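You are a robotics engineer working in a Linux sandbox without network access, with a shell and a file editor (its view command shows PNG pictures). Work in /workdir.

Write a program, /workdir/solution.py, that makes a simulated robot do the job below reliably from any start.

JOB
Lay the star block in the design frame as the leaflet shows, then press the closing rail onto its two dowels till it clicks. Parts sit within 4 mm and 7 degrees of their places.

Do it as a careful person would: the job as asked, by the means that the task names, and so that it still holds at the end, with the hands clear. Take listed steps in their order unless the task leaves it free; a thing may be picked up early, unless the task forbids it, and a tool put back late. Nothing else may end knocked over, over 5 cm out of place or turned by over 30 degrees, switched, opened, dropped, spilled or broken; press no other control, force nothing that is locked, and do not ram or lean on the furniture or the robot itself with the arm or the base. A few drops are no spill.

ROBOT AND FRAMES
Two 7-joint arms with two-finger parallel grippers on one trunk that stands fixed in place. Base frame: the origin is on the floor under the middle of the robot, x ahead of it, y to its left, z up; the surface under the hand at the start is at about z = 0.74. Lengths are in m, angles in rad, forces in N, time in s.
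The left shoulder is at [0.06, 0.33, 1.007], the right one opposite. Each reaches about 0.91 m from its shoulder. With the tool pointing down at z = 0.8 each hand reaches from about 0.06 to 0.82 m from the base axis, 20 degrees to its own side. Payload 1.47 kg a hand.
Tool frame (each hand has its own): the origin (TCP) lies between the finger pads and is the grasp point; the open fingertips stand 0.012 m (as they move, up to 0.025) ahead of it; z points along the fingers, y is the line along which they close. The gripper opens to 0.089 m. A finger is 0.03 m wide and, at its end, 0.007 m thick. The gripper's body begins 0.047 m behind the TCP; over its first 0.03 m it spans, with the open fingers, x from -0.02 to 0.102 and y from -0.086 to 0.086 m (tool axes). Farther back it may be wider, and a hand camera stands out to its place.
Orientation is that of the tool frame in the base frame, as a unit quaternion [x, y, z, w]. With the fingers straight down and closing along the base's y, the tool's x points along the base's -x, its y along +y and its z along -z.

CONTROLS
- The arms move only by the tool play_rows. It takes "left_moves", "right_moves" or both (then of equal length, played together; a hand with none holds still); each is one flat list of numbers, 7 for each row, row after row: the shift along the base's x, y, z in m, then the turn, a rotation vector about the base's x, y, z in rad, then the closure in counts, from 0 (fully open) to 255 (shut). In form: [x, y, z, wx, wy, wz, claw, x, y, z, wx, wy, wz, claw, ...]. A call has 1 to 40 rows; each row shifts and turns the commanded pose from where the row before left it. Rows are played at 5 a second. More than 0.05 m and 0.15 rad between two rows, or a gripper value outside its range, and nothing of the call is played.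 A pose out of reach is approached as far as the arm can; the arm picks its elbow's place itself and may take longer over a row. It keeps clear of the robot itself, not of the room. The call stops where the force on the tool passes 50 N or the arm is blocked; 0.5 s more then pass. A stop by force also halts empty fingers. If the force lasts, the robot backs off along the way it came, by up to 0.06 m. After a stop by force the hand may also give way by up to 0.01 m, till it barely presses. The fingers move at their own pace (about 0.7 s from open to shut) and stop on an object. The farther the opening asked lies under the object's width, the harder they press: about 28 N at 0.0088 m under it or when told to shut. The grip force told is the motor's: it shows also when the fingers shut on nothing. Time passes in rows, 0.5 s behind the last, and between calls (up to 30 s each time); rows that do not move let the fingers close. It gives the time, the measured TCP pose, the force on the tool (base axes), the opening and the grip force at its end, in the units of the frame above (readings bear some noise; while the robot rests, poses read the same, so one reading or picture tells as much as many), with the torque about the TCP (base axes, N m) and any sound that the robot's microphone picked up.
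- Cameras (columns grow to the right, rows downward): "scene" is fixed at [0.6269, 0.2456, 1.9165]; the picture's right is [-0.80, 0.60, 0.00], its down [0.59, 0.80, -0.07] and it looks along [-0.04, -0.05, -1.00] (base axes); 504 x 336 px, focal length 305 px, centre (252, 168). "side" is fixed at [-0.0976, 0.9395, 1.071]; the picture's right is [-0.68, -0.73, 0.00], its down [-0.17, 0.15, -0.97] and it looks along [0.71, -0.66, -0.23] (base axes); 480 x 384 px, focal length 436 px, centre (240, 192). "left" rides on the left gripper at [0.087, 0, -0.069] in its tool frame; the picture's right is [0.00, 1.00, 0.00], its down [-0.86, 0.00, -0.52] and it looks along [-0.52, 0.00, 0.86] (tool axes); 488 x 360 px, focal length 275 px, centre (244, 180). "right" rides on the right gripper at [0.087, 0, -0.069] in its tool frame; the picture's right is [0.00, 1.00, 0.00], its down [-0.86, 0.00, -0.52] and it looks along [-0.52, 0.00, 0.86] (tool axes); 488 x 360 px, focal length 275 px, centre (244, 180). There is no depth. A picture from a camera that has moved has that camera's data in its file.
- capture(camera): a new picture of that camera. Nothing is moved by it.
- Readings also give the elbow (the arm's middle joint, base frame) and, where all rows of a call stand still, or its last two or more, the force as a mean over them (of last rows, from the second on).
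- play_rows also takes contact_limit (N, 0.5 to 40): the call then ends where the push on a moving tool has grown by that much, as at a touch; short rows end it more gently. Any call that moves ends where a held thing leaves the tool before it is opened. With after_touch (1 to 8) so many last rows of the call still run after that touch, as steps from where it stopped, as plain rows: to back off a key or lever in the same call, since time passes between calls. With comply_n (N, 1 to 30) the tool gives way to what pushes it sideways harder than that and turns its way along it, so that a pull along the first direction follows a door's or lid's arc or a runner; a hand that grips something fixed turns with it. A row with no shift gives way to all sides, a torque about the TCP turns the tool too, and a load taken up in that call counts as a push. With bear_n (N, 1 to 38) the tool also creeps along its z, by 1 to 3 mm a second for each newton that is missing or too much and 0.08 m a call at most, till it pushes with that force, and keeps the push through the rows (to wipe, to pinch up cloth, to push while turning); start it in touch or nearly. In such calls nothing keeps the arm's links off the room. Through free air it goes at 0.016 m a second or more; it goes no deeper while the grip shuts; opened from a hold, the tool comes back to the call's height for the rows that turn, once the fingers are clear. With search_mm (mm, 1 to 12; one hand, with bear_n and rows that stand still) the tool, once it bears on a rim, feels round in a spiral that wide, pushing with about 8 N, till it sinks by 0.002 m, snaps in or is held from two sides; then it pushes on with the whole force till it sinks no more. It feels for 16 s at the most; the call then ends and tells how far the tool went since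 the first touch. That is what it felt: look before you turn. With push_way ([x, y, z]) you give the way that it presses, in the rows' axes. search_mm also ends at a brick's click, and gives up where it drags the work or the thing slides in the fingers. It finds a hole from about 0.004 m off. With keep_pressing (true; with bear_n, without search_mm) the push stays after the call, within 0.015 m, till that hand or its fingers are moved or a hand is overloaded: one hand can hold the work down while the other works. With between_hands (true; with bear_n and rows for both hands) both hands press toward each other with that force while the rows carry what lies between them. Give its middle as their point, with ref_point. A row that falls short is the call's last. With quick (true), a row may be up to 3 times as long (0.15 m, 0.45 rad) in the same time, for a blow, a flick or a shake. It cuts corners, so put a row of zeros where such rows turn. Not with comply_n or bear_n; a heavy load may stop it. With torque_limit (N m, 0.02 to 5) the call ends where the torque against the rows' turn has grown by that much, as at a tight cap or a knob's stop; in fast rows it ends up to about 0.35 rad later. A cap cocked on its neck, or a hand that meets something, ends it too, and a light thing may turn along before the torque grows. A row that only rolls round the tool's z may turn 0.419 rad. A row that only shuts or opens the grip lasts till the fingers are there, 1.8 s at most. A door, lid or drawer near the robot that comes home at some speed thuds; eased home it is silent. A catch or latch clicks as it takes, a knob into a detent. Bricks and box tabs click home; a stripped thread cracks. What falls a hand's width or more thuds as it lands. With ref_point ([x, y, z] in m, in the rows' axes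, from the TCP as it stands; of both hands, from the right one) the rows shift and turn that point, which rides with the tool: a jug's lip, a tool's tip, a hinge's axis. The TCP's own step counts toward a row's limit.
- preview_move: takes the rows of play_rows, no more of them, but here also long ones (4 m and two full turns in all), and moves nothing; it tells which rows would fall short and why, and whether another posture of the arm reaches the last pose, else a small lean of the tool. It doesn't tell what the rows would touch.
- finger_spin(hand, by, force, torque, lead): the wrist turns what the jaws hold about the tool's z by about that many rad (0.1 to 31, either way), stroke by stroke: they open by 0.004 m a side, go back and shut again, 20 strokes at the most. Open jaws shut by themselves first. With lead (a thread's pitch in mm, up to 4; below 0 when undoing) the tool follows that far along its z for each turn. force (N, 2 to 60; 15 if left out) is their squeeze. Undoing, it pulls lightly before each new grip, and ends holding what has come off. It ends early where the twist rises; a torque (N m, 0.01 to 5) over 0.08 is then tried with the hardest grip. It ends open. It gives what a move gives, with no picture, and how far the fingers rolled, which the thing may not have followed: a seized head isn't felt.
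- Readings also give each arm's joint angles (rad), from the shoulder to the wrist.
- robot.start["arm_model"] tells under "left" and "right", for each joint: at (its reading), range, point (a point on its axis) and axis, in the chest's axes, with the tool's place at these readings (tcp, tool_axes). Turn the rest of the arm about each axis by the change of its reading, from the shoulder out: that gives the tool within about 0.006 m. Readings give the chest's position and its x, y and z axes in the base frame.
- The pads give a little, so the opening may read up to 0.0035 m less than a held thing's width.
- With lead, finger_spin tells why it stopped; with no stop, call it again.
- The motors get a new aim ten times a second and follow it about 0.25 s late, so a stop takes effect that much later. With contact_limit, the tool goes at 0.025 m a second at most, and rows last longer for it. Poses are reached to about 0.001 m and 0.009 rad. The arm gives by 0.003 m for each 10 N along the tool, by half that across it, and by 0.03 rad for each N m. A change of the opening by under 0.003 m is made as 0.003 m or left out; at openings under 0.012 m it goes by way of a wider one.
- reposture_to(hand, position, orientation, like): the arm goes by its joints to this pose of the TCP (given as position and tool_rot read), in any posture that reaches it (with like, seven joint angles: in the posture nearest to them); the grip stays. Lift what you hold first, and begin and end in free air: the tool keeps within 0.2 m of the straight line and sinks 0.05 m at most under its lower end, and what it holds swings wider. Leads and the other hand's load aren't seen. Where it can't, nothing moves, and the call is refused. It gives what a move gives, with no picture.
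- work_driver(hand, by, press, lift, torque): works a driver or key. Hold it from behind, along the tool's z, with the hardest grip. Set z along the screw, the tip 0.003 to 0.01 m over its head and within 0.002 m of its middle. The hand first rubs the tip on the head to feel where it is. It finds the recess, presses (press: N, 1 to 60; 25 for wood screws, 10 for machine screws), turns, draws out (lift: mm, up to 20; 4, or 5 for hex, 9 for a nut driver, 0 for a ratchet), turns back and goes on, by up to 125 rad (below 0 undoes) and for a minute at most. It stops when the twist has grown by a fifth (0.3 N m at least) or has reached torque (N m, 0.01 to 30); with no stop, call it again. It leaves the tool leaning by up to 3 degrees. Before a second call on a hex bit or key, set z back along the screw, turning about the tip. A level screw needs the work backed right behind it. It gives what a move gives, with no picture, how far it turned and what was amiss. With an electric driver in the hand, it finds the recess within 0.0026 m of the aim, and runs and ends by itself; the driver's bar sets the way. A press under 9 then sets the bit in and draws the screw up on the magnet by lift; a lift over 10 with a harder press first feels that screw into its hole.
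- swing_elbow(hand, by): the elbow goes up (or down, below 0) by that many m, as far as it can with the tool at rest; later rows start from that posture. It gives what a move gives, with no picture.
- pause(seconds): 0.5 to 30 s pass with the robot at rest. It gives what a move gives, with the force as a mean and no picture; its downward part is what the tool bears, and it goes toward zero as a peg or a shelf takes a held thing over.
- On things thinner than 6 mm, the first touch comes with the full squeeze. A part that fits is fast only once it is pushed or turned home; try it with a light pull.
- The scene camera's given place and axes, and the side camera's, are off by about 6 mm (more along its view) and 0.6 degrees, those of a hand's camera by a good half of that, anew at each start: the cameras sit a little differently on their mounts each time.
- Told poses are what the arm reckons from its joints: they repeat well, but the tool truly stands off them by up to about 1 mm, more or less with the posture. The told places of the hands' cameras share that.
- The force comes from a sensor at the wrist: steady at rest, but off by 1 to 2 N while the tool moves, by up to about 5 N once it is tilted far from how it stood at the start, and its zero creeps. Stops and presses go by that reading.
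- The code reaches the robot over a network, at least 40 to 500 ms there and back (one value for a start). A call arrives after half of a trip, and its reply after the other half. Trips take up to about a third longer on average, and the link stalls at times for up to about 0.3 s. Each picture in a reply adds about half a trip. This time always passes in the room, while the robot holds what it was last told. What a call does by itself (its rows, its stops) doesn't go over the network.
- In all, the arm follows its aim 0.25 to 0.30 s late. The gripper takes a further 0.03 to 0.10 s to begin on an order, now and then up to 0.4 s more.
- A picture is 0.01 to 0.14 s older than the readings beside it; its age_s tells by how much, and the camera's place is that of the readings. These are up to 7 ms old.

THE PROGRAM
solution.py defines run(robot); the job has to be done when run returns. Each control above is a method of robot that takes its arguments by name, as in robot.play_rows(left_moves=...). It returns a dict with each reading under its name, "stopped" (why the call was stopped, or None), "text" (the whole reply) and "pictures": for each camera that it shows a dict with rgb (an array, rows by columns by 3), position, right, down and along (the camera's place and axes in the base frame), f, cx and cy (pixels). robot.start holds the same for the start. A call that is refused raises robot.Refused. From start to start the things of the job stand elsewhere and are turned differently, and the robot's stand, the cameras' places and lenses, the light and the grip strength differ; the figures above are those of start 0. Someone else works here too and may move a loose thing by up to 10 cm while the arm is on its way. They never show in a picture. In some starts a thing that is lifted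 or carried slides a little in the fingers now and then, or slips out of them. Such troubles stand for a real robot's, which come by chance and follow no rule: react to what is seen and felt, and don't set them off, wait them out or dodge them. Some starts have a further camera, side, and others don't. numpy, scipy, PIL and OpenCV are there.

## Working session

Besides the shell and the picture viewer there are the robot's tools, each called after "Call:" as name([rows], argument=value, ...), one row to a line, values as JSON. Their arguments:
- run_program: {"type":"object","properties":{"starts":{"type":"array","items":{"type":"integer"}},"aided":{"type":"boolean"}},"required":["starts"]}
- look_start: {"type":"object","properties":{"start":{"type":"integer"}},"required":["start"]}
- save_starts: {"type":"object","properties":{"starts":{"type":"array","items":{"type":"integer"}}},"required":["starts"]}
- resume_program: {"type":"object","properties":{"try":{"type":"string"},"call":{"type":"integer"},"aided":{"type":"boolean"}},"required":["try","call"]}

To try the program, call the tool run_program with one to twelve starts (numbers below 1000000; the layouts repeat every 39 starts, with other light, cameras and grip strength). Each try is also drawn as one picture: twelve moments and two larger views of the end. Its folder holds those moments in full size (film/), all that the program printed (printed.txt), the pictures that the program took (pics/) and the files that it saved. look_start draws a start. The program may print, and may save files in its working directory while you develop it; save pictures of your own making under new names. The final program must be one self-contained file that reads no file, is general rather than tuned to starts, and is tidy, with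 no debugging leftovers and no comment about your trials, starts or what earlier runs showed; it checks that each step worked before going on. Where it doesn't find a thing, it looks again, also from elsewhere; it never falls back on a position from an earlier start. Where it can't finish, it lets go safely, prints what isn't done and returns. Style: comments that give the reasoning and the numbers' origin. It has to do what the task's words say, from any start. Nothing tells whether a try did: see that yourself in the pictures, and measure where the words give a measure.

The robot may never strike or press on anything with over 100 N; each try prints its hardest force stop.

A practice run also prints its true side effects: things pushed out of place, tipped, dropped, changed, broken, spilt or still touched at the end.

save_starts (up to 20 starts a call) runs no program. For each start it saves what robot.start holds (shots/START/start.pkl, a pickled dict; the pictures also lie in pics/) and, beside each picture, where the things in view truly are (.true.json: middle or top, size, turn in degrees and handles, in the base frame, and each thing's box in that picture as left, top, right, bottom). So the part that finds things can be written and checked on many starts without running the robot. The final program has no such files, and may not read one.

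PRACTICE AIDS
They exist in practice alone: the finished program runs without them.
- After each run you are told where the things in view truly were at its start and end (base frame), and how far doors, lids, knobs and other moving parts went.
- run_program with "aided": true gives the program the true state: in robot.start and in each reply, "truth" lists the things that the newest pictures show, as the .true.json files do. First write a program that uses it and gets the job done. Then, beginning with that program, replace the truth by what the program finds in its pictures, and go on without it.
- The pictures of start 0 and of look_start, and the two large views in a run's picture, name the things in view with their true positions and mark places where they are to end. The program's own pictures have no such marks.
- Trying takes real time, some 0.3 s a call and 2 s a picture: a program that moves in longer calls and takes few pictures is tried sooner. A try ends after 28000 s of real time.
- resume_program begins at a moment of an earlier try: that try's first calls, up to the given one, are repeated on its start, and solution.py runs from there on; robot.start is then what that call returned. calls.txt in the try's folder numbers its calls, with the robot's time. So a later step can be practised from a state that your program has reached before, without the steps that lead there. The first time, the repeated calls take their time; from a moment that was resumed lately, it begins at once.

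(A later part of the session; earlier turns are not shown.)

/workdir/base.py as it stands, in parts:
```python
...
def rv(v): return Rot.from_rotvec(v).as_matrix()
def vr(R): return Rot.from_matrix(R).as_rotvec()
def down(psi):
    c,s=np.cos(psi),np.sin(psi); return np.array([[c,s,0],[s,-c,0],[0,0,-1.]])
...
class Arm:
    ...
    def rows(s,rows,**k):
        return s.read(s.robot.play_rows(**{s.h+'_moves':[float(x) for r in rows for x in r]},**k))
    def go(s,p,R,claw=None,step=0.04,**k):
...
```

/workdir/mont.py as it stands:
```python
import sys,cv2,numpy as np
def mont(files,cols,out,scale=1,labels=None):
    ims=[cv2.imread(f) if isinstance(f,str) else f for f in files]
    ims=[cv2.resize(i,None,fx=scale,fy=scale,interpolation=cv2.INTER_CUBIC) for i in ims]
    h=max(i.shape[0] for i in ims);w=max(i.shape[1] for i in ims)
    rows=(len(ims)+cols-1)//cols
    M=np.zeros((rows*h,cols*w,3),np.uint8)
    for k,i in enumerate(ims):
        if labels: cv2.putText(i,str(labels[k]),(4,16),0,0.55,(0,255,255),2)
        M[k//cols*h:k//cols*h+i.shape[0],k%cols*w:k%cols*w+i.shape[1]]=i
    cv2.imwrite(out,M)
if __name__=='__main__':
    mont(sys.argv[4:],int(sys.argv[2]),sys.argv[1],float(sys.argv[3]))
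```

```bash
cd /workdir; sed -n 1,32p runs/005_start0/printed.txt | cut -c1-175; cat runs/005_start0/calls.txt | sed -n 1,12p | tr '\n' ';'; ls runs/005_start0; python3 - <<'E'
import pickle
from mont import *
S=pickle.load(open('runs/005_start0/shots.pkl','rb'))
idx=[0,1,3,6,8,9,11,13,16,18,21,28]
mont([S[i]['rgb'][...,::-1].copy() for i in idx],4,'v/a.png',1,idx)
for s in S[:3]: print(s['position'],s['p']+s['R']@[0.087,0,-0.069],s['age_s'])
E
```

```text
right go [ 0.35 -0.4   1.05] err mm [ 0.8 -0.7  0.7] deg [0.4  0.12 0.14] None q [0.281, -0.677, -0.377, 2.342, -0.229, 1.445, -1.737] f [-0.4 -0.2  0.1] w 0.0888 []
left go [0.6074 0.203  0.977 ] err mm [-1.   0.9  1.2] deg [-0.08  0.14 -0.13] None q [0.541, 0.321, -0.372, 1.621, 0.124, 1.225, 2.759] f [-0.1  0.2  0.4] w 0.0888 []
left go [0.597 0.197 0.977] err mm [-1.2 -0.1  0.3] deg [0.   0.16 0.  ] None q [0.452, 0.278, -0.239, 1.667, 0.07, 1.206, 1.768] f [ 0.1 -0.1  0. ] w 0.0888 []
left go [0.5866 0.203  0.977 ] err mm [ 0.2 -0.3  0.8] deg [-0.22 -0.06 -0.2 ] None q [0.351, 0.236, -0.129, 1.717, 0.035, 1.189, 0.733] f [ 0.1 -0.1  0.2] w 0.0888 []
left go [0.5866 0.215  0.977 ] err mm [ 0.6  0.2 -0.5] deg [-0.11  0.03  0.09] None q [0.244, 0.229, -0.035, 1.728, 0.01, 1.187, -0.314] f [ 0.1 -0.3  0.2] w 0.0888 []
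left go [0.597 0.221 0.977] err mm [-0.5 -0.4 -0.1] deg [-0.    0.16 -0.16] None q [0.141, 0.258, 0.068, 1.688, -0.017, 1.201, -1.361] f [-0.2  0.1  0.2] w 0.0888 []
left go [0.6074 0.215  0.977 ] err mm [0.7 0.3 0.1] deg [-0.22 -0.06  0.27] None q [0.045, 0.302, 0.187, 1.634, -0.056, 1.211, -2.372] f [ 0.2 -0.2  0.4] w 0.0888 []
left go [0.5252 0.1675 0.9613] err mm [-0.4  0.6 -0.5] deg [ 0.17 -0.06 -0.16] None q [0.192, -0.072, 0.262, 2.232, -0.492, 0.787, -1.848] f [0.7 0.2 0. ] w 0.0888 []
left go [0.6658 0.2487 0.8797] err mm [ 0.3 -0.4  0.5] deg [-0.04  0.14  0.01] None q [-0.042, 0.878, 0.192, 0.986, 0.054, 1.576, -2.524] f [-0.8  0.2  0. ] w 0.0888 []
left go [0.542  0.3122 0.817 ] err mm [-0.7 -0.1  0.1] deg [ 0.04 -0.23  0.04] None q [-0.099, 0.262, 0.14, 2.185, -0.058, 0.695, -2.712] f [-0.2 -0.2  0.1] w 0.0888 []
left go [0.492  0.3472 0.817 ] err mm [ 1.2 -0.5  0.3] deg [-0.24 -0.08  0.16] None q [-0.035, 0.127, -0.005, 2.368, 0.009, 0.644, -1.614] f [ 0.2 -0.2  0.2] w 0.0888 []
left go [0.4388 0.294  0.817 ] err mm [1.1 0.  0. ] deg [ 0.   -0.23  0.34] None q [0.086, -0.021, 0.009, 2.559, 0.002, 0.6, 0.099] f [-0.1  0.1  0.3] w 0.0888 []
left go [0.492  0.2408 0.817 ] err mm [-1.4  0.3 -0.1] deg [-0.16  0.   -0.4 ] None q [0.201, 0.145, 0.003, 2.346, 0.002, 0.649, 1.765] f [ 0.1 -0.2  0.6] w 0.0888 []
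left go [0.542  0.1422 0.817 ] err mm [1.9 0.4 0.4] deg [ 0.36 -0.05  0.17] None q [-0.178, 0.431, 0.585, 2.019, -0.342, 0.785, -2.18] f [ 0.3 -0.5  0.2] w 0.0888 []
left go [0.492  0.1772 0.817 ] err mm [-0.7  0.4  0.3] deg [ 0.08 -0.24  0.32] None q [-0.089, 0.211, 0.429, 2.278, -0.145, 0.672, -1.119] f [ 0.1 -0.3  0. ] w 0.0888 []
left go [0.4388 0.124  0.817 ] err mm [-0.3 -0.3  0.1] deg [-0.23 -0.23 -0.23] None q [0.164, 0.126, 0.333, 2.381, -0.068, 0.637, 0.546] f [ 0.  -0.1  0.2] w 0.0888 []
left go [0.492  0.0708 0.817 ] err mm [ 1.1 -0.2  0.3] deg [ 0.    0.16 -0.16] None q [0.412, 0.328, 0.131, 2.087, -0.059, 0.733, 2.149] f [-0.3 -0.2  0.1] w 0.0888 []
left go [0.692  0.2508 0.817 ] err mm [-0.6 -0.5  0.5] deg [-0.16  0.32 -0.32] None q [0.108, 0.728, 0.021, 1.435, -0.012, 0.986, 1.695] f [ 0.2 -0.5  0.1] w 0.0888 []
left go [0.692  0.0608 0.817 ] err mm [ 1.   1.6 -0.4] deg [ 0.24 -0.08  0.32] None q [0.389, 0.941, 0.024, 1.063, -0.028, 1.138, 1.99] f [0.8 0.3 0.9] w 0.0888 []
left go [0.5 0.3 0.9] err mm [-0.9 -0.8  0.5] deg [-0.11  0.23  0.  ] None q [-0.14, -0.012, 0.208, 2.257, 0.007, 0.901, 0.065] f [ 0.4 -0.3  0.1] w 0.0888 []
[0.4986 0.2981 0.9003] [1.0, 0.0, -0.002, 0.002]
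[0.4986 0.2981 0.9003] [1.0, 0.0, -0.002, 0.002]
[0.4986 0.2981 0.9003] [1.0, 0.0, -0.002, 0.002]
left go [0.5 0.3 0.9] err mm [0.5 1.3 0.2] deg [0.11 0.   0.11] None q [-0.141, -0.01, 0.206, 2.255, 0.0, 0.895, 0.066] f [ 0.1 -0.1  0.1] w 0.0888 []
left go [0.5 0.3 0.9] err mm [-0.2 -0.9  0.3] deg [ 0.23 -0.11  0.  ] None q [-0.138, -0.012, 0.209, 2.258, -0.002, 0.894, 0.073] f [0.4 0.  0.5] w 0.0888 []
left go [0.5 0.3 0.9] err mm [-0.2  0.1  0.4] deg [-0.23  0.23  0.  ] None q [-0.14, -0.01, 0.206, 2.255, 0.007, 0.901, 0.061] f [ 0.  -0.1  0.1] w 0.0888 []
left go [0.51 0.31 0.89] err mm [-0.1 -0.3 -1.3] deg [-0.22 -0.24  0.04] None q [-0.15, 0.035, 0.195, 2.243, -0.005, 0.862, 0.136] f [-0.1  0.   0.3] w 0.0888 []
left go [0.51 0.31 0.89] err mm [0.6 0.7 0.9] deg [0.11 0.12 0.04] None q [-0.15, 0.037, 0.194, 2.232, -0.012, 0.876, 0.14] f [ 0.1 -0.2  0.3] w 0.0888 []
left go [0.51 0.31 0.89] err mm [-0.2 -0.5 -0.4] deg [0.11 0.12 0.04] None q [-0.148, 0.037, 0.195, 2.234, -0.012, 0.874, 0.141] f [ 0.1 -0.2  0.2] w 0.0888 []
left go [0.51 0.31 0.89] err mm [-0.3 -0.3 -0.3] deg [-0.21 -0.35 -0.64] None q [-0.15, 0.031, 0.194, 2.243, -0.005, 0.864, 0.126] f [0.4 0.2 0. ] w 0.0888 []
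left go [0.5104 0.31   0.89  ] err mm [0.1 0.6 0.9] deg [0.11 0.12 0.3 ] None q [-0.148, 0.037, 0.194, 2.232, -0.012, 0.876, 0.148] f [0.  0.  0.1] w 0.0888 []
left go [0.5108 0.31   0.89  ] err mm [ 0.3 -0.1 -0.1] deg [0.11 0.12 0.1 ] None q [-0.148, 0.04, 0.194, 2.229, -0.012, 0.874, 0.15] f [ 0.1 -0.1  0.2] w 0.0888 []
1 2.9 s play_rows;2 11.6 s play_rows;3 13.0 s play_rows;4 13.1 s capture;5 15.5 s play_rows;6 15.7 s capture;7 18.0 s play_rows;8 18.2 s capture;9 20.6 s play_rows;10 20.7 s capture;11 23.1 s play_rows;12 23.3 s capture;calls.txt
film
film.png
pics
printed.txt
shots.pkl
solution.py
[0.5314 0.247  1.0473] [0.53132272 0.24766627 1.04732248] 0.102
[0.5958 0.2831 1.0467] [0.59599519 0.2839     1.04629972] 0.121
[0.6618 0.2454 1.0466] [0.66222739 0.24619861 1.04670994] 0.12
```

View /workdir/v/a.png

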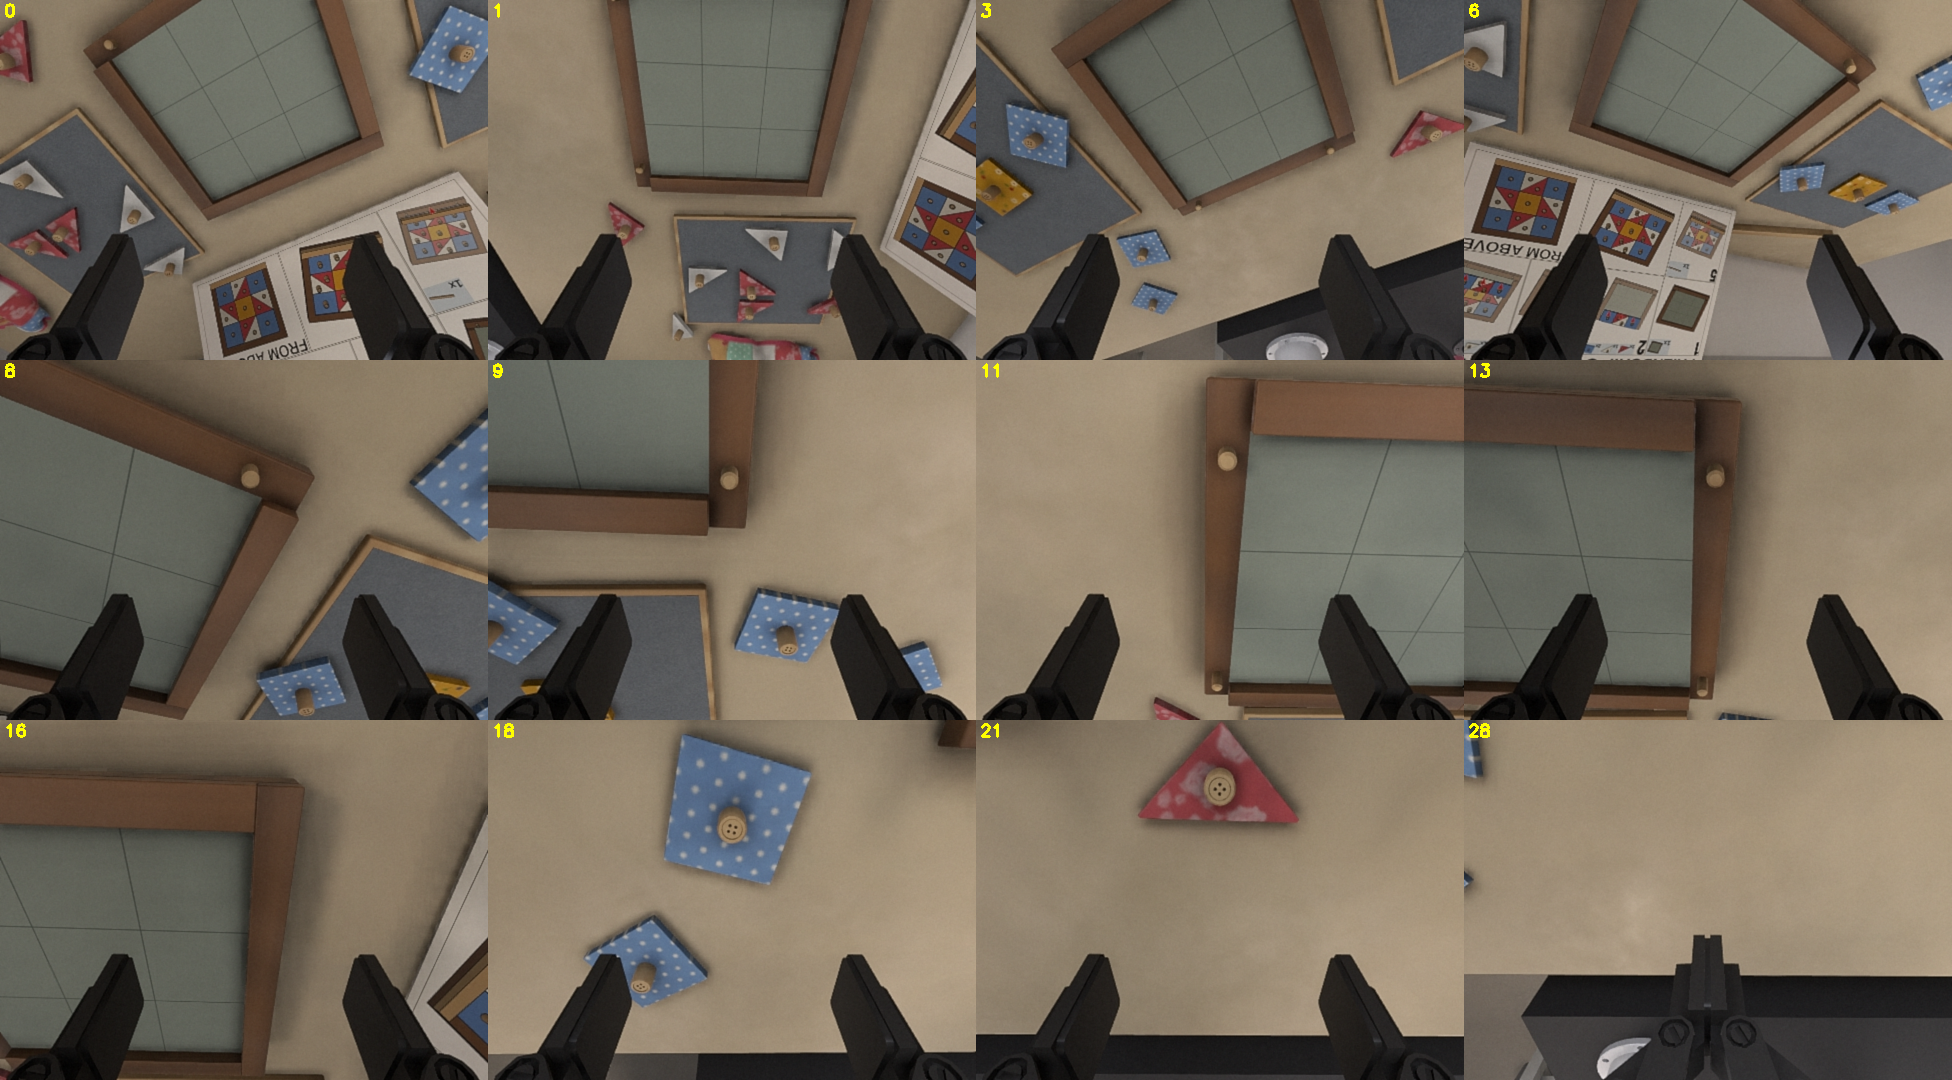

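```bash
cd /workdir; cat > e.py <<'E'
def run(robot):
    L=Arm(robot,'left');T=robot.start['truth'];d=np.radians
    L.go([0.6,0.15,0.85],down(d(-60)))
    def st(n=2):
        L.rows([[0]*7]*n)
    def pose():
        c=robot.capture(camera='left')['pictures']['left']
        Rc=np.stack([c['right'],c['down'],c['along']],1)
        a=np.arctan2(0.5157,0.8568);M=np.array([[0,-np.cos(a),-np.sin(a)],[1,0,0],[0,-np.sin(a),np.cos(a)]])
        return Rc@M.T
    st();p0=L.p.copy();R0=pose();cum=np.zeros(3);Rc=np.eye(3)
    np.set_printoptions(suppress=True,linewidth=200)
    def mv(dp,dw=0,n=1,tail=0,**k):
        nonlocal cum,Rc
        dp=np.array(dp)/1000;w=np.array([0,0,d(dw)])
        L.rows([[*(dp/n),*(w/n),0]]*n+[[0]*7]*tail,**k);cum=cum+dp;Rc=rv(w)@Rc
        a=L.p.copy();st();b=L.p.copy()
        print(dp*1000,dw,n,tail,list(k),'e1',((a-p0-cum)*1000).round(1),'e2',((b-p0-cum)*1000).round(1),np.degrees(vr(pose()@(Rc@R0).T)).round(2),L.q)
    for i in range(4): mv([0.3,0,0])
    for i in range(3): mv([0,1,0])
    for i in range(3): mv([0,-1,0])
    for i in range(3): mv([0,0,0],0.3)
    for i in range(3): mv([0,0,0],-1)
    for i in range(5): mv([0,0,-3])
    for i in range(2): mv([0,0,15]);mv([0,0,-15])
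    for i in range(2): mv([0,0,15],n=5);mv([0,0,-15],n=5)
    for i in range(2): mv([0,0,15],n=3,tail=2);mv([0,0,-15],n=3,tail=2)
    for i in range(2): mv([0,0,15],n=3,contact_limit=5);mv([0,0,-15],n=3,contact_limit=5)
    for i in range(2): mv([0,0,15],n=15);mv([0,0,-15],n=15)
    for i in range(2): mv([40,0,0]);mv([-40,0,0])
E
cat base.py e.py > solution.py
```

```text
(no output)
```

Call:
run_program(starts=[1], aided=true)

```text
start 1: the program ran to its end; ended at 112 s after 138 calls; force stops 0; side effects: none; picture: runs/006_start1/film.png
truly, at the start (base frame, m): design frame middle [0.572, 0.166, 0.755], turned -91.0 degrees; yellow square patch middle [0.586, 0.463, 0.759], turned -88.0 degrees; blue square patch middle [0.338, 0.187, 0.751], turned 124.0 degrees; red triangle patch middle [0.373, 0.069, 0.752], turned 171.0 degrees; white triangle patch middle [0.503, -0.111, 0.759], turned -93.0 degrees; blue square patch middle [0.539, 0.361, 0.759], turned -171.0 degrees; red triangle patch middle [0.586, -0.114, 0.759], turned 3.0 degrees; white triangle patch middle [0.298, -0.103, 0.752], turned -123.0 degrees; blue square patch middle [0.613, 0.644, 0.751], turned 101.0 degrees; red triangle patch middle [0.644, -0.23, 0.759], turned -14.0 degrees; white triangle patch middle [0.589, -0.028, 0.759], turned 178.0 degrees; blue square patch middle [0.708, 0.352, 0.759], turned 77.0 degrees; red triangle patch middle [0.782, -0.096, 0.752], turned -106.0 degrees; white triangle patch middle [0.669, -0.028, 0.759], turned -87.0 degrees; closing rail middle [0.74, 0.496, 0.754], turned -133.0 degrees; star block triangle parts board middle [0.587, -0.113, 0.744], turned -90.0 degrees
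truly, at the end (base frame, m): design frame middle [0.572, 0.166, 0.755], turned -91.0 degrees; yellow square patch middle [0.586, 0.463, 0.759], turned -88.0 degrees; blue square patch middle [0.338, 0.187, 0.751], turned 124.0 degrees; red triangle patch middle [0.373, 0.069, 0.752], turned 171.0 degrees; white triangle patch middle [0.503, -0.111, 0.759], turned -93.0 degrees; blue square patch middle [0.539, 0.361, 0.759], turned -171.0 degrees; red triangle patch middle [0.586, -0.114, 0.759], turned 3.0 degrees; white triangle patch middle [0.298, -0.103, 0.752], turned -123.0 degrees; blue square patch middle [0.613, 0.644, 0.751], turned 101.0 degrees; red triangle patch middle [0.644, -0.23, 0.759], turned -14.0 degrees; white triangle patch middle [0.589, -0.028, 0.759], turned 178.0 degrees; blue square patch middle [0.708, 0.352, 0.759], turned 77.0 degrees; red triangle patch middle [0.782, -0.096, 0.752], turned -106.0 degrees; white triangle patch middle [0.669, -0.028, 0.759], turned -87.0 degrees; closing rail middle [0.74, 0.496, 0.754], turned -133.0 degrees; leaflet middle [0.866, 0.173, 0.873], turned -89.0 degrees
.297, 1.782, 0.182, 0.883, -0.878]
[ 0.  0. 15.] 0 5 0 [] e1 [-0.5 -0.1  0.6] e2 [-0.6 -0.2  0.3] [0.01 0.03 0.1 ] [0.583, 0.478, -0.3, 1.772, 0.169, 0.916, -0.871]
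[  0.   0. -15.] 0 5 0 [] e1 [-0.4 -0.4 -0. ] e2 [-0.3 -0.4  0.5] [-0.   -0.02  0.11] [0.578, 0.501, -0.291, 1.782, 0.178, 0.883, -0.876]
[ 0.  0. 15.] 0 3 2 [] e1 [-0.  -0.2  0.7] e2 [-0.1 -0.1  0.5] [0.01 0.01 0.1 ] [0.579, 0.478, -0.295, 1.77, 0.168, 0.916, -0.869]
[  0.   0. -15.] 0 3 2 [] e1 [-0.   0.6  0.4] e2 [0.1 0.6 0.5] [-0.01  0.01  0.11] [0.572, 0.501, -0.288, 1.782, 0.175, 0.883, -0.876]
[ 0.  0. 15.] 0 3 2 [] e1 [-0.   0.   0.3] e2 [-0.1  0.   0.1] [0.01 0.   0.1 ] [0.574, 0.478, -0.29, 1.772, 0.164, 0.916, -0.867]
[  0.   0. -15.] 0 3 2 [] e1 [ 0.2  0.1 -0. ] e2 [0.3 0.1 0.2] [0.   0.   0.11] [0.6, 0.506, -0.319, 1.78, 0.195, 0.885, -0.888]
[ 0.  0. 15.] 0 3 0 ['contact_limit'] e1 [-0.1  0.1  0.7] e2 [-0.2  0.2  0.2] [-0.01  0.01  0.1 ] [0.602, 0.482, -0.323, 1.77, 0.183, 0.92, -0.88]
[  0.   0. -15.] 0 3 0 ['contact_limit'] e1 [-0.1  0.3 -0.6] e2 [0.1 0.2 0.1] [0.   0.02 0.1 ] [0.597, 0.504, -0.314, 1.782, 0.192, 0.885, -0.887]
[ 0.  0. 15.] 0 3 0 ['contact_limit'] e1 [-0.4 -0.1  0.4] e2 [-0.4 -0.1  0.2] [-0.01  0.01  0.11] [0.599, 0.48, -0.318, 1.772, 0.18, 0.918, -0.878]
[  0.   0. -15.] 0 3 0 ['contact_limit'] e1 [-0.   0.4  0.1] e2 [0.1 0.2 0.6] [ 0.   -0.    0.11] [0.592, 0.504, -0.309, 1.78, 0.188, 0.885, -0.883]
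[ 0.  0. 15.] 0 15 0 [] e1 [-0.  -0.1  0.2] e2 [-0.  -0.1  0.1] [-0.01 -0.    0.12] [0.593, 0.48, -0.312, 1.77, 0.178, 0.918, -0.876]
[  0.   0. -15.] 0 15 0 [] e1 [ 0.4  0.3 -0.4] e2 [ 0.4  0.3 -0.1] [-0.01  0.01  0.1 ] [0.586, 0.504, -0.304, 1.78, 0.187, 0.883, -0.881]
[ 0.  0. 15.] 0 15 0 [] e1 [0.1 0.2 0. ] e2 [ 0.1  0.2 -0.1] [-0.01  0.01  0.1 ] [0.588, 0.48, -0.307, 1.77, 0.175, 0.916, -0.874]
[  0.   0. -15.] 0 15 0 [] e1 [-0.2  0.3 -0.1] e2 [-0.1  0.3  0.3] [-0.02  0.    0.1 ] [0.583, 0.503, -0.3, 1.782, 0.183, 0.883, -0.88]
[40.  0.  0.] 0 1 0 [] e1 [-0.4 -0.7  0.1] e2 [-0.3  0.3 -0.3] [0.   0.01 0.09] [0.529, 0.623, -0.283, 1.587, 0.199, 0.958, -0.902]
[-40.   0.   0.] 0 1 0 [] e1 [-0.5  0.9  0.1] e2 [-0.2  0.1 -0.4] [-0.01  0.01  0.11] [0.572, 0.501, -0.288, 1.782, 0.175, 0.881, -0.874]
[40.  0.  0.] 0 1 0 [] e1 [-0.1 -0.6  0.8] e2 [-0.5  0.   0.3] [-0.01  0.01  0.11] [0.55, 0.627, -0.311, 1.587, 0.218, 0.962, -0.913]
[-40.   0.   0.] 0 1 0 [] e1 [-0.2 -0.5  0.1] e2 [-0.  -0.4 -0.2] [-0.02  0.    0.09] [0.599, 0.506, -0.316, 1.78, 0.194, 0.885, -0.887]
```

```bash
cd /workdir; cat runs/006_start1/printed.txt | cut -c1-190 | head -27
```

```text
left go [0.6  0.15 0.85] err mm [ 0.9 -0.4 -0.7] deg [ 0.1  -0.06  0.1 ] None q [0.581, 0.476, -0.297, 1.775, 0.168, 0.915, -0.834] f [ 0.2 -0.1  0. ] w 0.0888 []
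[0.3 0.  0. ] 0 1 0 [] e1 [-0.3  0.  -0.1] e2 [-0.3  0.  -0.1] [0.   0.01 0.  ] [0.581, 0.475, -0.297, 1.775, 0.168, 0.915, -0.834]
[0.3 0.  0. ] 0 1 0 [] e1 [-0.6  0.  -0.1] e2 [-0.6  0.  -0.1] [0.   0.01 0.  ] [0.581, 0.475, -0.297, 1.775, 0.168, 0.915, -0.834]
[0.3 0.  0. ] 0 1 0 [] e1 [0.2 0.1 0. ] e2 [ 0.1  0.1 -0.1] [ 0.01 -0.01 -0.  ] [0.579, 0.478, -0.297, 1.772, 0.168, 0.916, -0.834]
[0.3 0.  0. ] 0 1 0 [] e1 [-0.2  0.1 -0.1] e2 [-0.2  0.1 -0.1] [ 0.01 -0.01 -0.  ] [0.579, 0.478, -0.297, 1.772, 0.168, 0.916, -0.834]
[0. 1. 0.] 0 1 0 [] e1 [-0.2  0.1 -0.2] e2 [-0.1  0.  -0.1] [-0.01  0.    0.  ] [0.578, 0.478, -0.297, 1.772, 0.168, 0.916, -0.836]
[0. 1. 0.] 0 1 0 [] e1 [-0.4  0.2 -0.1] e2 [-0.3  0.   0. ] [ 0.    0.01 -0.  ] [0.578, 0.476, -0.297, 1.773, 0.168, 0.915, -0.838]
[0. 1. 0.] 0 1 0 [] e1 [-0.1  0.1  0. ] e2 [-0.   0.   0.1] [-0.    0.02  0.  ] [0.576, 0.476, -0.297, 1.775, 0.168, 0.915, -0.84]
[ 0. -1.  0.] 0 1 0 [] e1 [-0.2 -0.3 -0.1] e2 [-0.2 -0.1 -0.1] [0.02 0.02 0.02] [0.578, 0.476, -0.297, 1.773, 0.168, 0.915, -0.838]
[ 0. -1.  0.] 0 1 0 [] e1 [-0.4 -0.2 -0.2] e2 [-0.4  0.  -0.2] [-0.01 -0.01 -0.01] [0.578, 0.478, -0.295, 1.772, 0.168, 0.916, -0.836]
[ 0. -1.  0.] 0 1 0 [] e1 [-0.2 -0.3  0. ] e2 [-0.2 -0.1 -0.1] [-0.    0.02 -0.01] [0.579, 0.478, -0.295, 1.772, 0.168, 0.916, -0.834]
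[0. 0. 0.] 0.3 1 0 [] e1 [-0.1 -0.1 -0.1] e2 [-0.1 -0.1 -0.1] [-0.    0.02 -0.31] [0.579, 0.478, -0.295, 1.772, 0.168, 0.916, -0.834]
[0. 0. 0.] 0.3 1 0 [] e1 [-0.1 -0.1 -0.1] e2 [-0.1 -0.1 -0.1] [-0.   -0.   -0.11] [0.579, 0.478, -0.297, 1.772, 0.168, 0.916, -0.826]
[0. 0. 0.] 0.3 1 0 [] e1 [-0.1 -0.1 -0.1] e2 [-0.1 -0.1 -0.1] [-0.01 -0.    0.1 ] [0.581, 0.478, -0.298, 1.77, 0.169, 0.916, -0.819]
[0. 0. 0.] -1 1 0 [] e1 [-0.1 -0.2 -0.1] e2 [-0.1 -0.1 -0.1] [ 0.01 -0.01  0.1 ] [0.578, 0.478, -0.295, 1.772, 0.168, 0.916, -0.834]
[0. 0. 0.] -1 1 0 [] e1 [-0.2 -0.3 -0.1] e2 [-0.1 -0.1 -0.1] [0.01 0.01 0.08] [0.604, 0.483, -0.325, 1.77, 0.185, 0.918, -0.864]
[0. 0. 0.] -1 1 0 [] e1 [-0.1 -0.1 -0.1] e2 [-0.1 -0.1 -0.1] [0.  0.  0.1] [0.6, 0.482, -0.321, 1.77, 0.183, 0.918, -0.88]
[ 0.  0. -3.] 0 1 0 [] e1 [ 0.1  0.  -0.2] e2 [ 0.1  0.  -0.1] [-0.01  0.    0.09] [0.599, 0.487, -0.319, 1.772, 0.185, 0.911, -0.881]
[ 0.  0. -3.] 0 1 0 [] e1 [ 0.2 -0.1  0.3] e2 [ 0.1 -0.2 -0. ] [0.   0.01 0.1 ] [0.599, 0.49, -0.318, 1.773, 0.187, 0.906, -0.881]
[ 0.  0. -3.] 0 1 0 [] e1 [ 0.1  0.  -0.1] e2 [ 0.3 -0.1  0.3] [0.   0.01 0.11] [0.597, 0.496, -0.316, 1.775, 0.187, 0.899, -0.883]
[ 0.  0. -3.] 0 1 0 [] e1 [-0.   0.1 -0.1] e2 [0.1 0.  0.3] [0.   0.01 0.1 ] [0.595, 0.501, -0.314, 1.777, 0.188, 0.892, -0.883]
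[ 0.  0. -3.] 0 1 0 [] e1 [ 0.2  0.  -0.2] e2 [ 0.2 -0.2  0.2] [0.01 0.01 0.1 ] [0.595, 0.506, -0.312, 1.78, 0.19, 0.885, -0.885]
[ 0.  0. 15.] 0 1 0 [] e1 [-0.4 -0.1 -0.5] e2 [-0.1 -0.1 -0.3] [0.01 0.   0.11] [0.597, 0.482, -0.316, 1.772, 0.18, 0.916, -0.878]
[  0.   0. -15.] 0 1 0 [] e1 [ 0.4 -0.1  0.3] e2 [0.3 0.  0.2] [-0.01  0.01  0.1 ] [0.59, 0.504, -0.307, 1.78, 0.188, 0.885, -0.883]
[ 0.  0. 15.] 0 1 0 [] e1 [-0.  -0.2  0.4] e2 [ 0.1 -0.2  0.3] [-0.02 -0.    0.1 ] [0.592, 0.482, -0.311, 1.768, 0.176, 0.918, -0.876]
[  0.   0. -15.] 0 1 0 [] e1 [-0.3  0.1 -0.4] e2 [-0.4  0.  -0. ] [-0.   -0.03  0.08] [0.586, 0.503, -0.302, 1.782, 0.185, 0.883, -0.88]
[ 0.  0. 15.] 0 5 0 [] e1 [ 0.4 -0.1  0.5] e2 [ 0.2 -0.1  0.1] [-0.    0.01  0.1 ] [0.586, 0.48, -0.305, 1.768, 0.173, 0.918, -0.873]
```

```bash
cd /workdir; python3 - <<'E'
import pickle
from mont import *
S=pickle.load(open('runs/005_start0/shots.pkl','rb'))
def cr(i,x,y,w=100):
    return S[i]['rgb'][y:y+w,x:x+w,::-1].copy()
a=cv2.imread('runs/003_start0/pics/037_right.png')
ims=[cr(8,210,70),cr(9,190,80),cr(11,200,60),cr(11,190,260),cr(18,195,55),cr(21,195,15),a[160:260,370:470],a[130:230,170:270]]
mont(ims,4,'v/a.png',4.8)
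E
```

```text
(no output)
```

View /workdir/v/a.png

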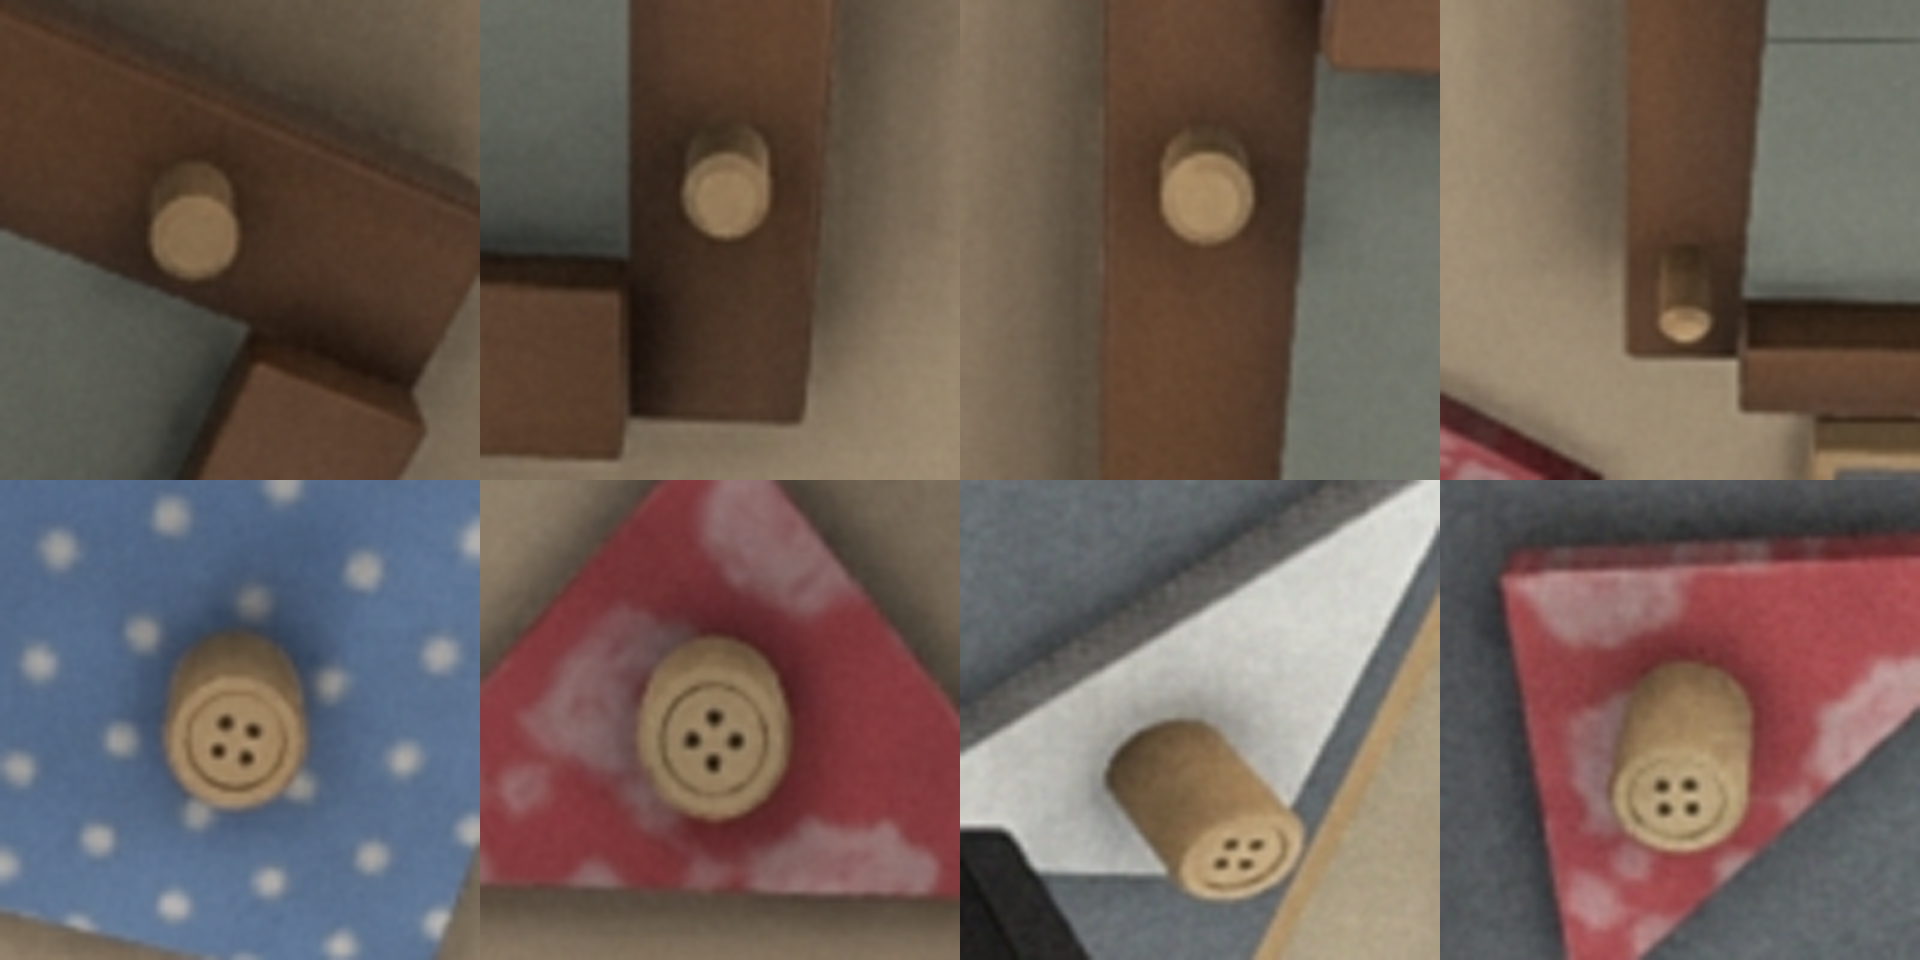

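```bash
cd /workdir; cat > vis0.py <<'E'
import numpy as np, cv2, pickle
from scipy.spatial.transform import Rotation as Rot
from scipy.optimize import least_squares
np.set_printoptions(suppress=True,linewidth=200,precision=3)
def rv(v): return cv2.Rodrigues(np.asarray(v,float))[0]
class View:
    def __init__(s,c):
        s.c=c;s.img=c['rgb'].astype(np.float32);s.f=c['f'];s.c0=np.array([c['cx']-.5,c['cy']-.5])
        u,_,vt=np.linalg.svd(np.stack([c['right'],c['down'],c['along']],1));s.R0=u@vt;s.p0=np.array(c['position'],float);s.mount(np.zeros(6))
        dark=(cv2.blur(s.img,(3,3)).max(2)<42).astype(np.uint8); dark[:225]=0
        s.dark=cv2.dilate(cv2.morphologyEx(dark,cv2.MORPH_OPEN,np.ones((7,7))),np.ones((15,15)))
    def mount(s,m): s.R=s.R0@rv(m[3:]);s.p=s.p0+s.R0@m[:3];return s
    def proj(s,P):
        q=(P-s.p)@s.R; return s.c0+s.f*q[...,:2]/q[...,2:]
def prism(poly,z0,z1,R=np.eye(3),t=np.zeros(3)):
    poly=np.array(poly,float);e=np.roll(poly,-1,0)-poly;n=np.c_[e[:,1],-e[:,0],np.zeros(len(e))];n/=np.linalg.norm(n,axis=1)[:,None]
    d=np.r_[(n[:,:2]*poly).sum(1),z1,-z0];n=np.r_[n,[[0,0,1],[0,0,-1]]]@R.T
    return n,d+n@t
def rect(x0,x1,y0,y1): return [[x0,y0],[x1,y0],[x1,y1],[x0,y1]]
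def circ(r,x=0,y=0,n=12): a=np.arange(n)*2*np.pi/n;return np.c_[x+r*np.cos(a),y+r*np.sin(a)]
def hidden(eye,P,solids,shrink=2e-4):
    h=np.zeros(len(P),bool)
    for n,d in solids:
        a=P@n.T-(d-shrink);b=(eye-P)@n.T
        with np.errstate(all='ignore'): t=-a/b
        lo=np.where(b<0,t,0).max(1);hi=np.where(b>0,t,1).min(1);h|=np.maximum(lo,0)<np.minimum(hi,1)
    return h
def hits(v,P,T,line,reach,half=0.0015):
    uv=v.proj(P);t=v.proj(P+T*half)-uv;n=t[:,::-1]*[1,-1]/np.linalg.norm(t,axis=1)[:,None]
    s=np.arange(-reach-3,reach+3.01,0.5);al=np.linspace(-1,1,5)
    g=(uv[:,None,None]+n[:,None,None]*s[None,:,None,None]+t[:,None,None]*al[None,None,:,None]).astype(np.float32)
    N=len(P);pr=cv2.remap(v.img,g.reshape(N,-1,2),None,cv2.INTER_CUBIC,borderMode=cv2.BORDER_REPLICATE).reshape(N,len(s),5,3).mean(2)
    gr=np.zeros((N,len(s)));gr[:,2:-2]=np.linalg.norm(pr[:,4:]-pr[:,:-4],axis=2)
    y=pr.sum(2);ln=np.zeros_like(gr);ln[:,3:-3]=np.minimum(y[:,6:],y[:,:-6])*0+(y[:,6:]+y[:,:-6])/2-y[:,3:-3]-abs(y[:,6:]-y[:,:-6])/2
    sc=np.where(line[:,None],ln,gr)
    i=(sc*np.exp(-.5*(s/(reach))**2)*(abs(s)<=reach)).argmax(1);k=np.arange(N)
    for _ in range(2): i=np.clip(i+(sc[k,i+1]>sc[k,i])-(sc[k,i-1]>np.maximum(sc[k,i],sc[k,i+1])),2,len(s)-3)
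    a,b,c=sc[k,i-1],sc[k,i],sc[k,i+1];d=s[i]+0.25*(a-c)/np.minimum(a-2*b+c,-1e-6)
    H,W=v.img.shape[:2];ok=(uv[:,0]>4)&(uv[:,0]<W-5)&(uv[:,1]>4)&(uv[:,1]<H-5)&(b>=a)&(b>=c)&(b>10)&(((P-v.p)@v.R[:,2])>0.02)
    ii=np.clip(uv,0,[W-1,H-1]).astype(int);ok&=v.dark[ii[:,1],ii[:,0]]==0
    return uv+n*d[:,None],n,ok,b
E
cat > g1.py <<'E'
from vis0 import *
S=pickle.load(open('runs/005_start0/shots.pkl','rb'))
V=[View(c) for c in S[:18]]
def seg(a,b,n): t=np.linspace(0,1,n)[:,None];a=np.array(a);b=np.array(b);return a+t*(b-a),np.tile((b-a)/np.linalg.norm(b-a),(n,1))
def model(g):
    c,near,inn,h,ti,out,dy,dx,dr,dh,c2=g;E=[]
    for s in(1,-1):
        E+=[(*seg([-.09,s*c,0],[.09,s*c,0],30),1,0),(*seg([s*c2,-.09,0],[s*c2,.09,0],30),1,0)]
        E+=[(*seg([-.09,s*inn,0],[.09,s*inn,0],30),0,2),(*seg([-.09,s*ti,h],[.09,s*ti,h],30),0,3),(*seg([-.09,s*out,h],[.11,s*out,h],30),0,4)]
        a=np.arange(12)*np.pi/6;E+=[(np.c_[dx+dr*np.cos(a),s*dy+dr*np.sin(a),a*0+dh],np.c_[-np.sin(a),np.cos(a),a*0],0,5)]
    E+=[(*seg([-near,-.09,0],[-near,.09,0],30),0,1),(*seg([inn,-.09,0],[inn,.09,0],30),0,2),(*seg([ti,-.09,h],[ti,.09,h],30),0,3),(*seg([out,-.11,h],[out,.11,h],30),0,4)]
    return np.concatenate([e[0] for e in E]),np.concatenate([e[1] for e in E]),np.concatenate([[e[2]]*len(e[0]) for e in E])>0,np.concatenate([[e[3]]*len(e[0]) for e in E])
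g0=np.array([.032,.096,.096,.016,.096,.116,.085,-.106,.004,.012,.032])
x=np.r_[np.zeros(6),.597,.209,.755,np.radians(-2),g0,np.zeros(3*len(V))]
def world(x,P): return P@rv([0,0,x[9]]).T+x[6:9]
for it,reach in enumerate((10,8,6,4,3,2,2)):
    P,T,ln,ty=model(x[10:21]);R=rv([0,0,x[9]]);D=[]
    sol=[prism(r,0,x[13],R,x[6:9]) for r in(rect(-.096,.116,.096,.116),rect(-.096,.116,-.116,-.096),rect(.096,.116,-.116,.116))]
    for j,v in enumerate(V):
        v.mount(x[:6]);v.p=v.p+x[21+3*j:24+3*j];W=world(x,P);q,n,ok,b=hits(v,W,T@R.T,ln,reach,0.001)
        ok&=~hidden(v.p,W,sol,6e-4)
        e=(v.p-x[6:9])@R;outward=np.where(abs(T[:,0:1])>.9,np.c_[0*P[:,0],np.sign(P[:,1]),0*P[:,0]],[1,0,0]);fa=((e-P)*outward).sum(1)/(e[2]-P[:,2])
        ok&=~((ty==3)&(fa<0.02))&~((ty==4)&(fa>-0.02))&~((ty==2)&(fa>-.05))&~((ty==5)&(((e-P)[:,:2]*np.c_[T[:,1],-T[:,0]]).sum(1)>0))
        D.append((q,n,ok))
    def res(x,split=False):
        P=model(x[10:21])[0];W=world(x,P);r=[]
        for j,(v,(q,n,ok)) in enumerate(zip(V,D)):
            v.mount(x[:6]);v.p=v.p+x[21+3*j:24+3*j];r.append(((v.proj(W[ok])-q[ok])*n[ok]).sum(1))
        if split: return r
        return np.r_[np.concatenate(r),x[:3]/.005*.3,(x[10:21]-g0)/(1e-5 if it<3 else 0.02)*.3,x[21:]/0.0003*.3]
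    x=least_squares(res,x,loss='soft_l1',f_scale=max(.3,reach/8),x_scale=1e-3,max_nfev=15).x
    r=res(x,True);print(reach,np.median(abs(np.concatenate(r))),x[:3]*1e3,np.degrees(x[3:6]),x[6:9]*1e3,np.degrees(x[9]))
print('c,near,inn,h,ti,out,dy,dx,dr,dh,c2',x[10:21]*1e3);print((x[21:].reshape(-1,3)*1e3).round(1).T)
a=np.concatenate(r);t=np.concatenate([ty[d[2]] for d in D])
for k in range(6): print(k,(t==k).sum(),np.median(abs(a[t==k])))
np.save('m0.npy',x[:6])
E
time python3 g1.py
```

```text
10 0.2940357964500729 [-0.155 -2.485 -3.551] [-0.519  0.201 -0.287] [596.77  209.054 758.406] -1.8282557892230724
8 0.1585388945350936 [ 0.035 -2.413 -3.792] [-0.476  0.154 -0.308] [596.756 208.929 758.225] -1.847566037755962
6 0.24633320291508856 [ 0.16  -2.577 -3.398] [-0.501  0.089 -0.209] [596.796 208.938 758.15 ] -1.9554079387974739
4 0.1031389359614321 [-0.025 -2.516 -2.867] [-0.388  0.11  -0.168] [596.566 208.786 758.067] -2.0028027097423946
3 0.11913719841450615 [-0.001 -2.593 -2.838] [-0.413  0.11  -0.184] [596.58  208.807 758.078] -1.9889800697882907
2 0.11418846988276819 [-0.009 -2.555 -2.807] [-0.39   0.116 -0.19 ] [596.57  208.81  758.021] -1.9852402793430293
2 0.11400734786076898 [-0.001 -2.53  -2.793] [-0.38   0.114 -0.194] [596.57  208.822 758.   ] -1.9817596951727072
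c,near,inn,h,ti,out,dy,dx,dr,dh,c2 [  31.84    95.682   96.103    8.411   96.15   115.82    85.099 -105.532    3.978   10.879   31.84 ]
[[ 0.1  0.1  0.1  0.3 -0.1  0.2 -0.  -0.1 -0.3  0.1  0.1 -0.2  0.2 -0.2 -0.1 -0.1 -0.1  0.2]
 [-0.1  0.1  0.   0.1 -0.1  0.1  0.2  0.3  0.2 -0.2  0.3  0.  -0.3 -0.1 -0.1 -0.8 -0.9  0.7]
 [ 0.1 -0.  -0.3  0.  -0.5  0.  -0.1 -0.1  0.1 -0.  -0.1  0.1  0.3  0.   0.4  0.2  0.3 -0.4]]
0 1329 0.08237318341596866
1 337 0.09505830226621814
2 676 0.1449846305657717
3 97 0.22699910858746855
4 738 0.15344523426253087
5 130 0.2232644706819145
real	0m5.939s
user	0m10.119s
sys	0m0.180s
```

```bash
cd /workdir; cat > g2.py <<'E'
from vis0 import *
S=pickle.load(open('runs/005_start0/shots.pkl','rb'));m=np.load('m0.npy')
import json
def load(f):
    c=json.load(open(f+'.json'));c['rgb']=cv2.imread(f+'.png')[...,::-1];return c
def seg(a,b,n): t=np.linspace(0.08,.92,n)[:,None];a=np.array(a);b=np.array(b);return a+t*(b-a),np.tile((b-a)/np.linalg.norm(b-a),(n,1))
def poly(g,tri):
    a=g[0]
    return np.array([[-a/3,-a/3],[2*a/3,-a/3],[-a/3,2*a/3]]) if tri else np.array(rect(-a/2,a/2,-a/2,a/2))
def model(g,tri):
    a,th,r,kh,kx,r2=g;p=poly(g,tri);E=[]
    for i in range(len(p)):
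        for z,ty in((th,0),(0,1)): E.append((*seg([*p[i],z],[*p[(i+1)%len(p)],z],25),ty))
    an=np.arange(24)*np.pi/12
    E.append((np.c_[kx+r*np.cos(an),kx+r*np.sin(an),an*0+kh],np.c_[-np.sin(an),np.cos(an),an*0],2))
    E.append((np.c_[kx+r2*np.cos(an),kx+r2*np.sin(an),an*0+th],np.c_[-np.sin(an),np.cos(an),an*0],3))
    return np.concatenate([e[0] for e in E]),np.concatenate([e[1] for e in E]),np.concatenate([[e[2]]*len(e[0]) for e in E])
for tri,V,x0 in((0,[View(S[i]) for i in(8,9,10,18,19,20)]+[View(load('runs/003_start0/pics/0%d_left'%i)) for i in(16,18,21,23)],[.453,.424,.74,np.radians(-15)]),(1,[View(S[i]) for i in(2,3,4,12,14,15,21,22,23)],None)):
  best=None
  for x0 in ([x0] if x0 else [[.428+dx,.02+dy,.74,np.radians(134+k*90)] for k in range(4) for dx,dy in[(0,0),(-.007,0),(0.007,0)]]):
    g0=np.array([.060 if tri else .062,.007,.007,.022,0,.007]);x=np.r_[x0,g0,np.zeros(2*len(V))]
    for it,reach in enumerate((10,8,6,4,3,2,2)):
        P,T,ty=model(x[4:10],tri);R=rv([0,0,x[3]]);D=[]
        sol=[prism(poly(x[4:],tri),0,x[5],R,x[:3]),prism(circ(x[6],x[8],x[8]),0,x[7],R,x[:3])]
        for j,v in enumerate(V):
            v.mount(m);v.p=v.p+np.r_[x[10+2*j:12+2*j],0];W=P@R.T+x[:3];q,n,ok,b=hits(v,W,T@R.T,ty<0,reach,0.001);ok&=~hidden(v.p,W,sol,1e-4)
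            e=(v.p-x[:3])@R;fa=((e-P)[:,:2]*np.c_[T[:,1],-T[:,0]]).sum(1)/e[2]
            ok&=~(((ty==1)|(ty==3))&(fa<0.25))&~((ty==2)&(fa>0))&~((ty==0)&(fa>0)&(fa<.25));D.append((q,n,ok))
        def res(x,split=False):
            W=model(x[4:10],tri)[0]@rv([0,0,x[3]]).T+x[:3];r=[]
            for j,(v,(q,n,ok)) in enumerate(zip(V,D)):
                v.mount(m);v.p=v.p+np.r_[x[10+2*j:12+2*j],0];r.append(((v.proj(W[ok])-q[ok])*n[ok]).sum(1))
            if split: return r
            return np.r_[np.concatenate(r),(x[4:10]-g0)/(1e-5 if it<2 else 0.02)*.3,x[10:]/0.0004*.3]
        x=least_squares(res,x,loss='soft_l1',f_scale=max(.3,reach/8),x_scale=1e-3,max_nfev=15).x
    a=np.concatenate(res(x,True));t=np.concatenate([ty[d[2]] for d in D]);n=(abs(a)<.5).sum()
    if best is None or n>best[0]: best=(n,x,a,t)
  n,x,a,t=best
  print(n,x[:3]*1e3,np.degrees(x[3]),'a,th,r,kh,kx,r2',x[4:10]*1e3,[((t==k).sum(),np.median(abs(a[t==k])).round(2)) for k in range(4)])
E
time python3 g2.py
```

```text
877 [451.869 423.372 745.903] -14.683610528850844 a,th,r,kh,kx,r2 [62.122  0.029  6.713 15.609  0.024  6.708] [(np.int64(656), np.float64(0.09)), (np.int64(141), np.float64(0.07)), (np.int64(92), np.float64(0.24)), (np.int64(46), np.float64(0.14))]
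593 [440.707  19.256 739.865] 133.91029915332757 a,th,r,kh,kx,r2 [61.102  6.034  6.681 22.091 -2.491  6.577] [(np.int64(443), np.float64(0.13)), (np.int64(100), np.float64(0.08)), (np.int64(90), np.float64(0.29)), (np.int64(22), np.float64(0.2))]
real	0m13.966s
user	0m26.687s
sys	0m0.106s
```

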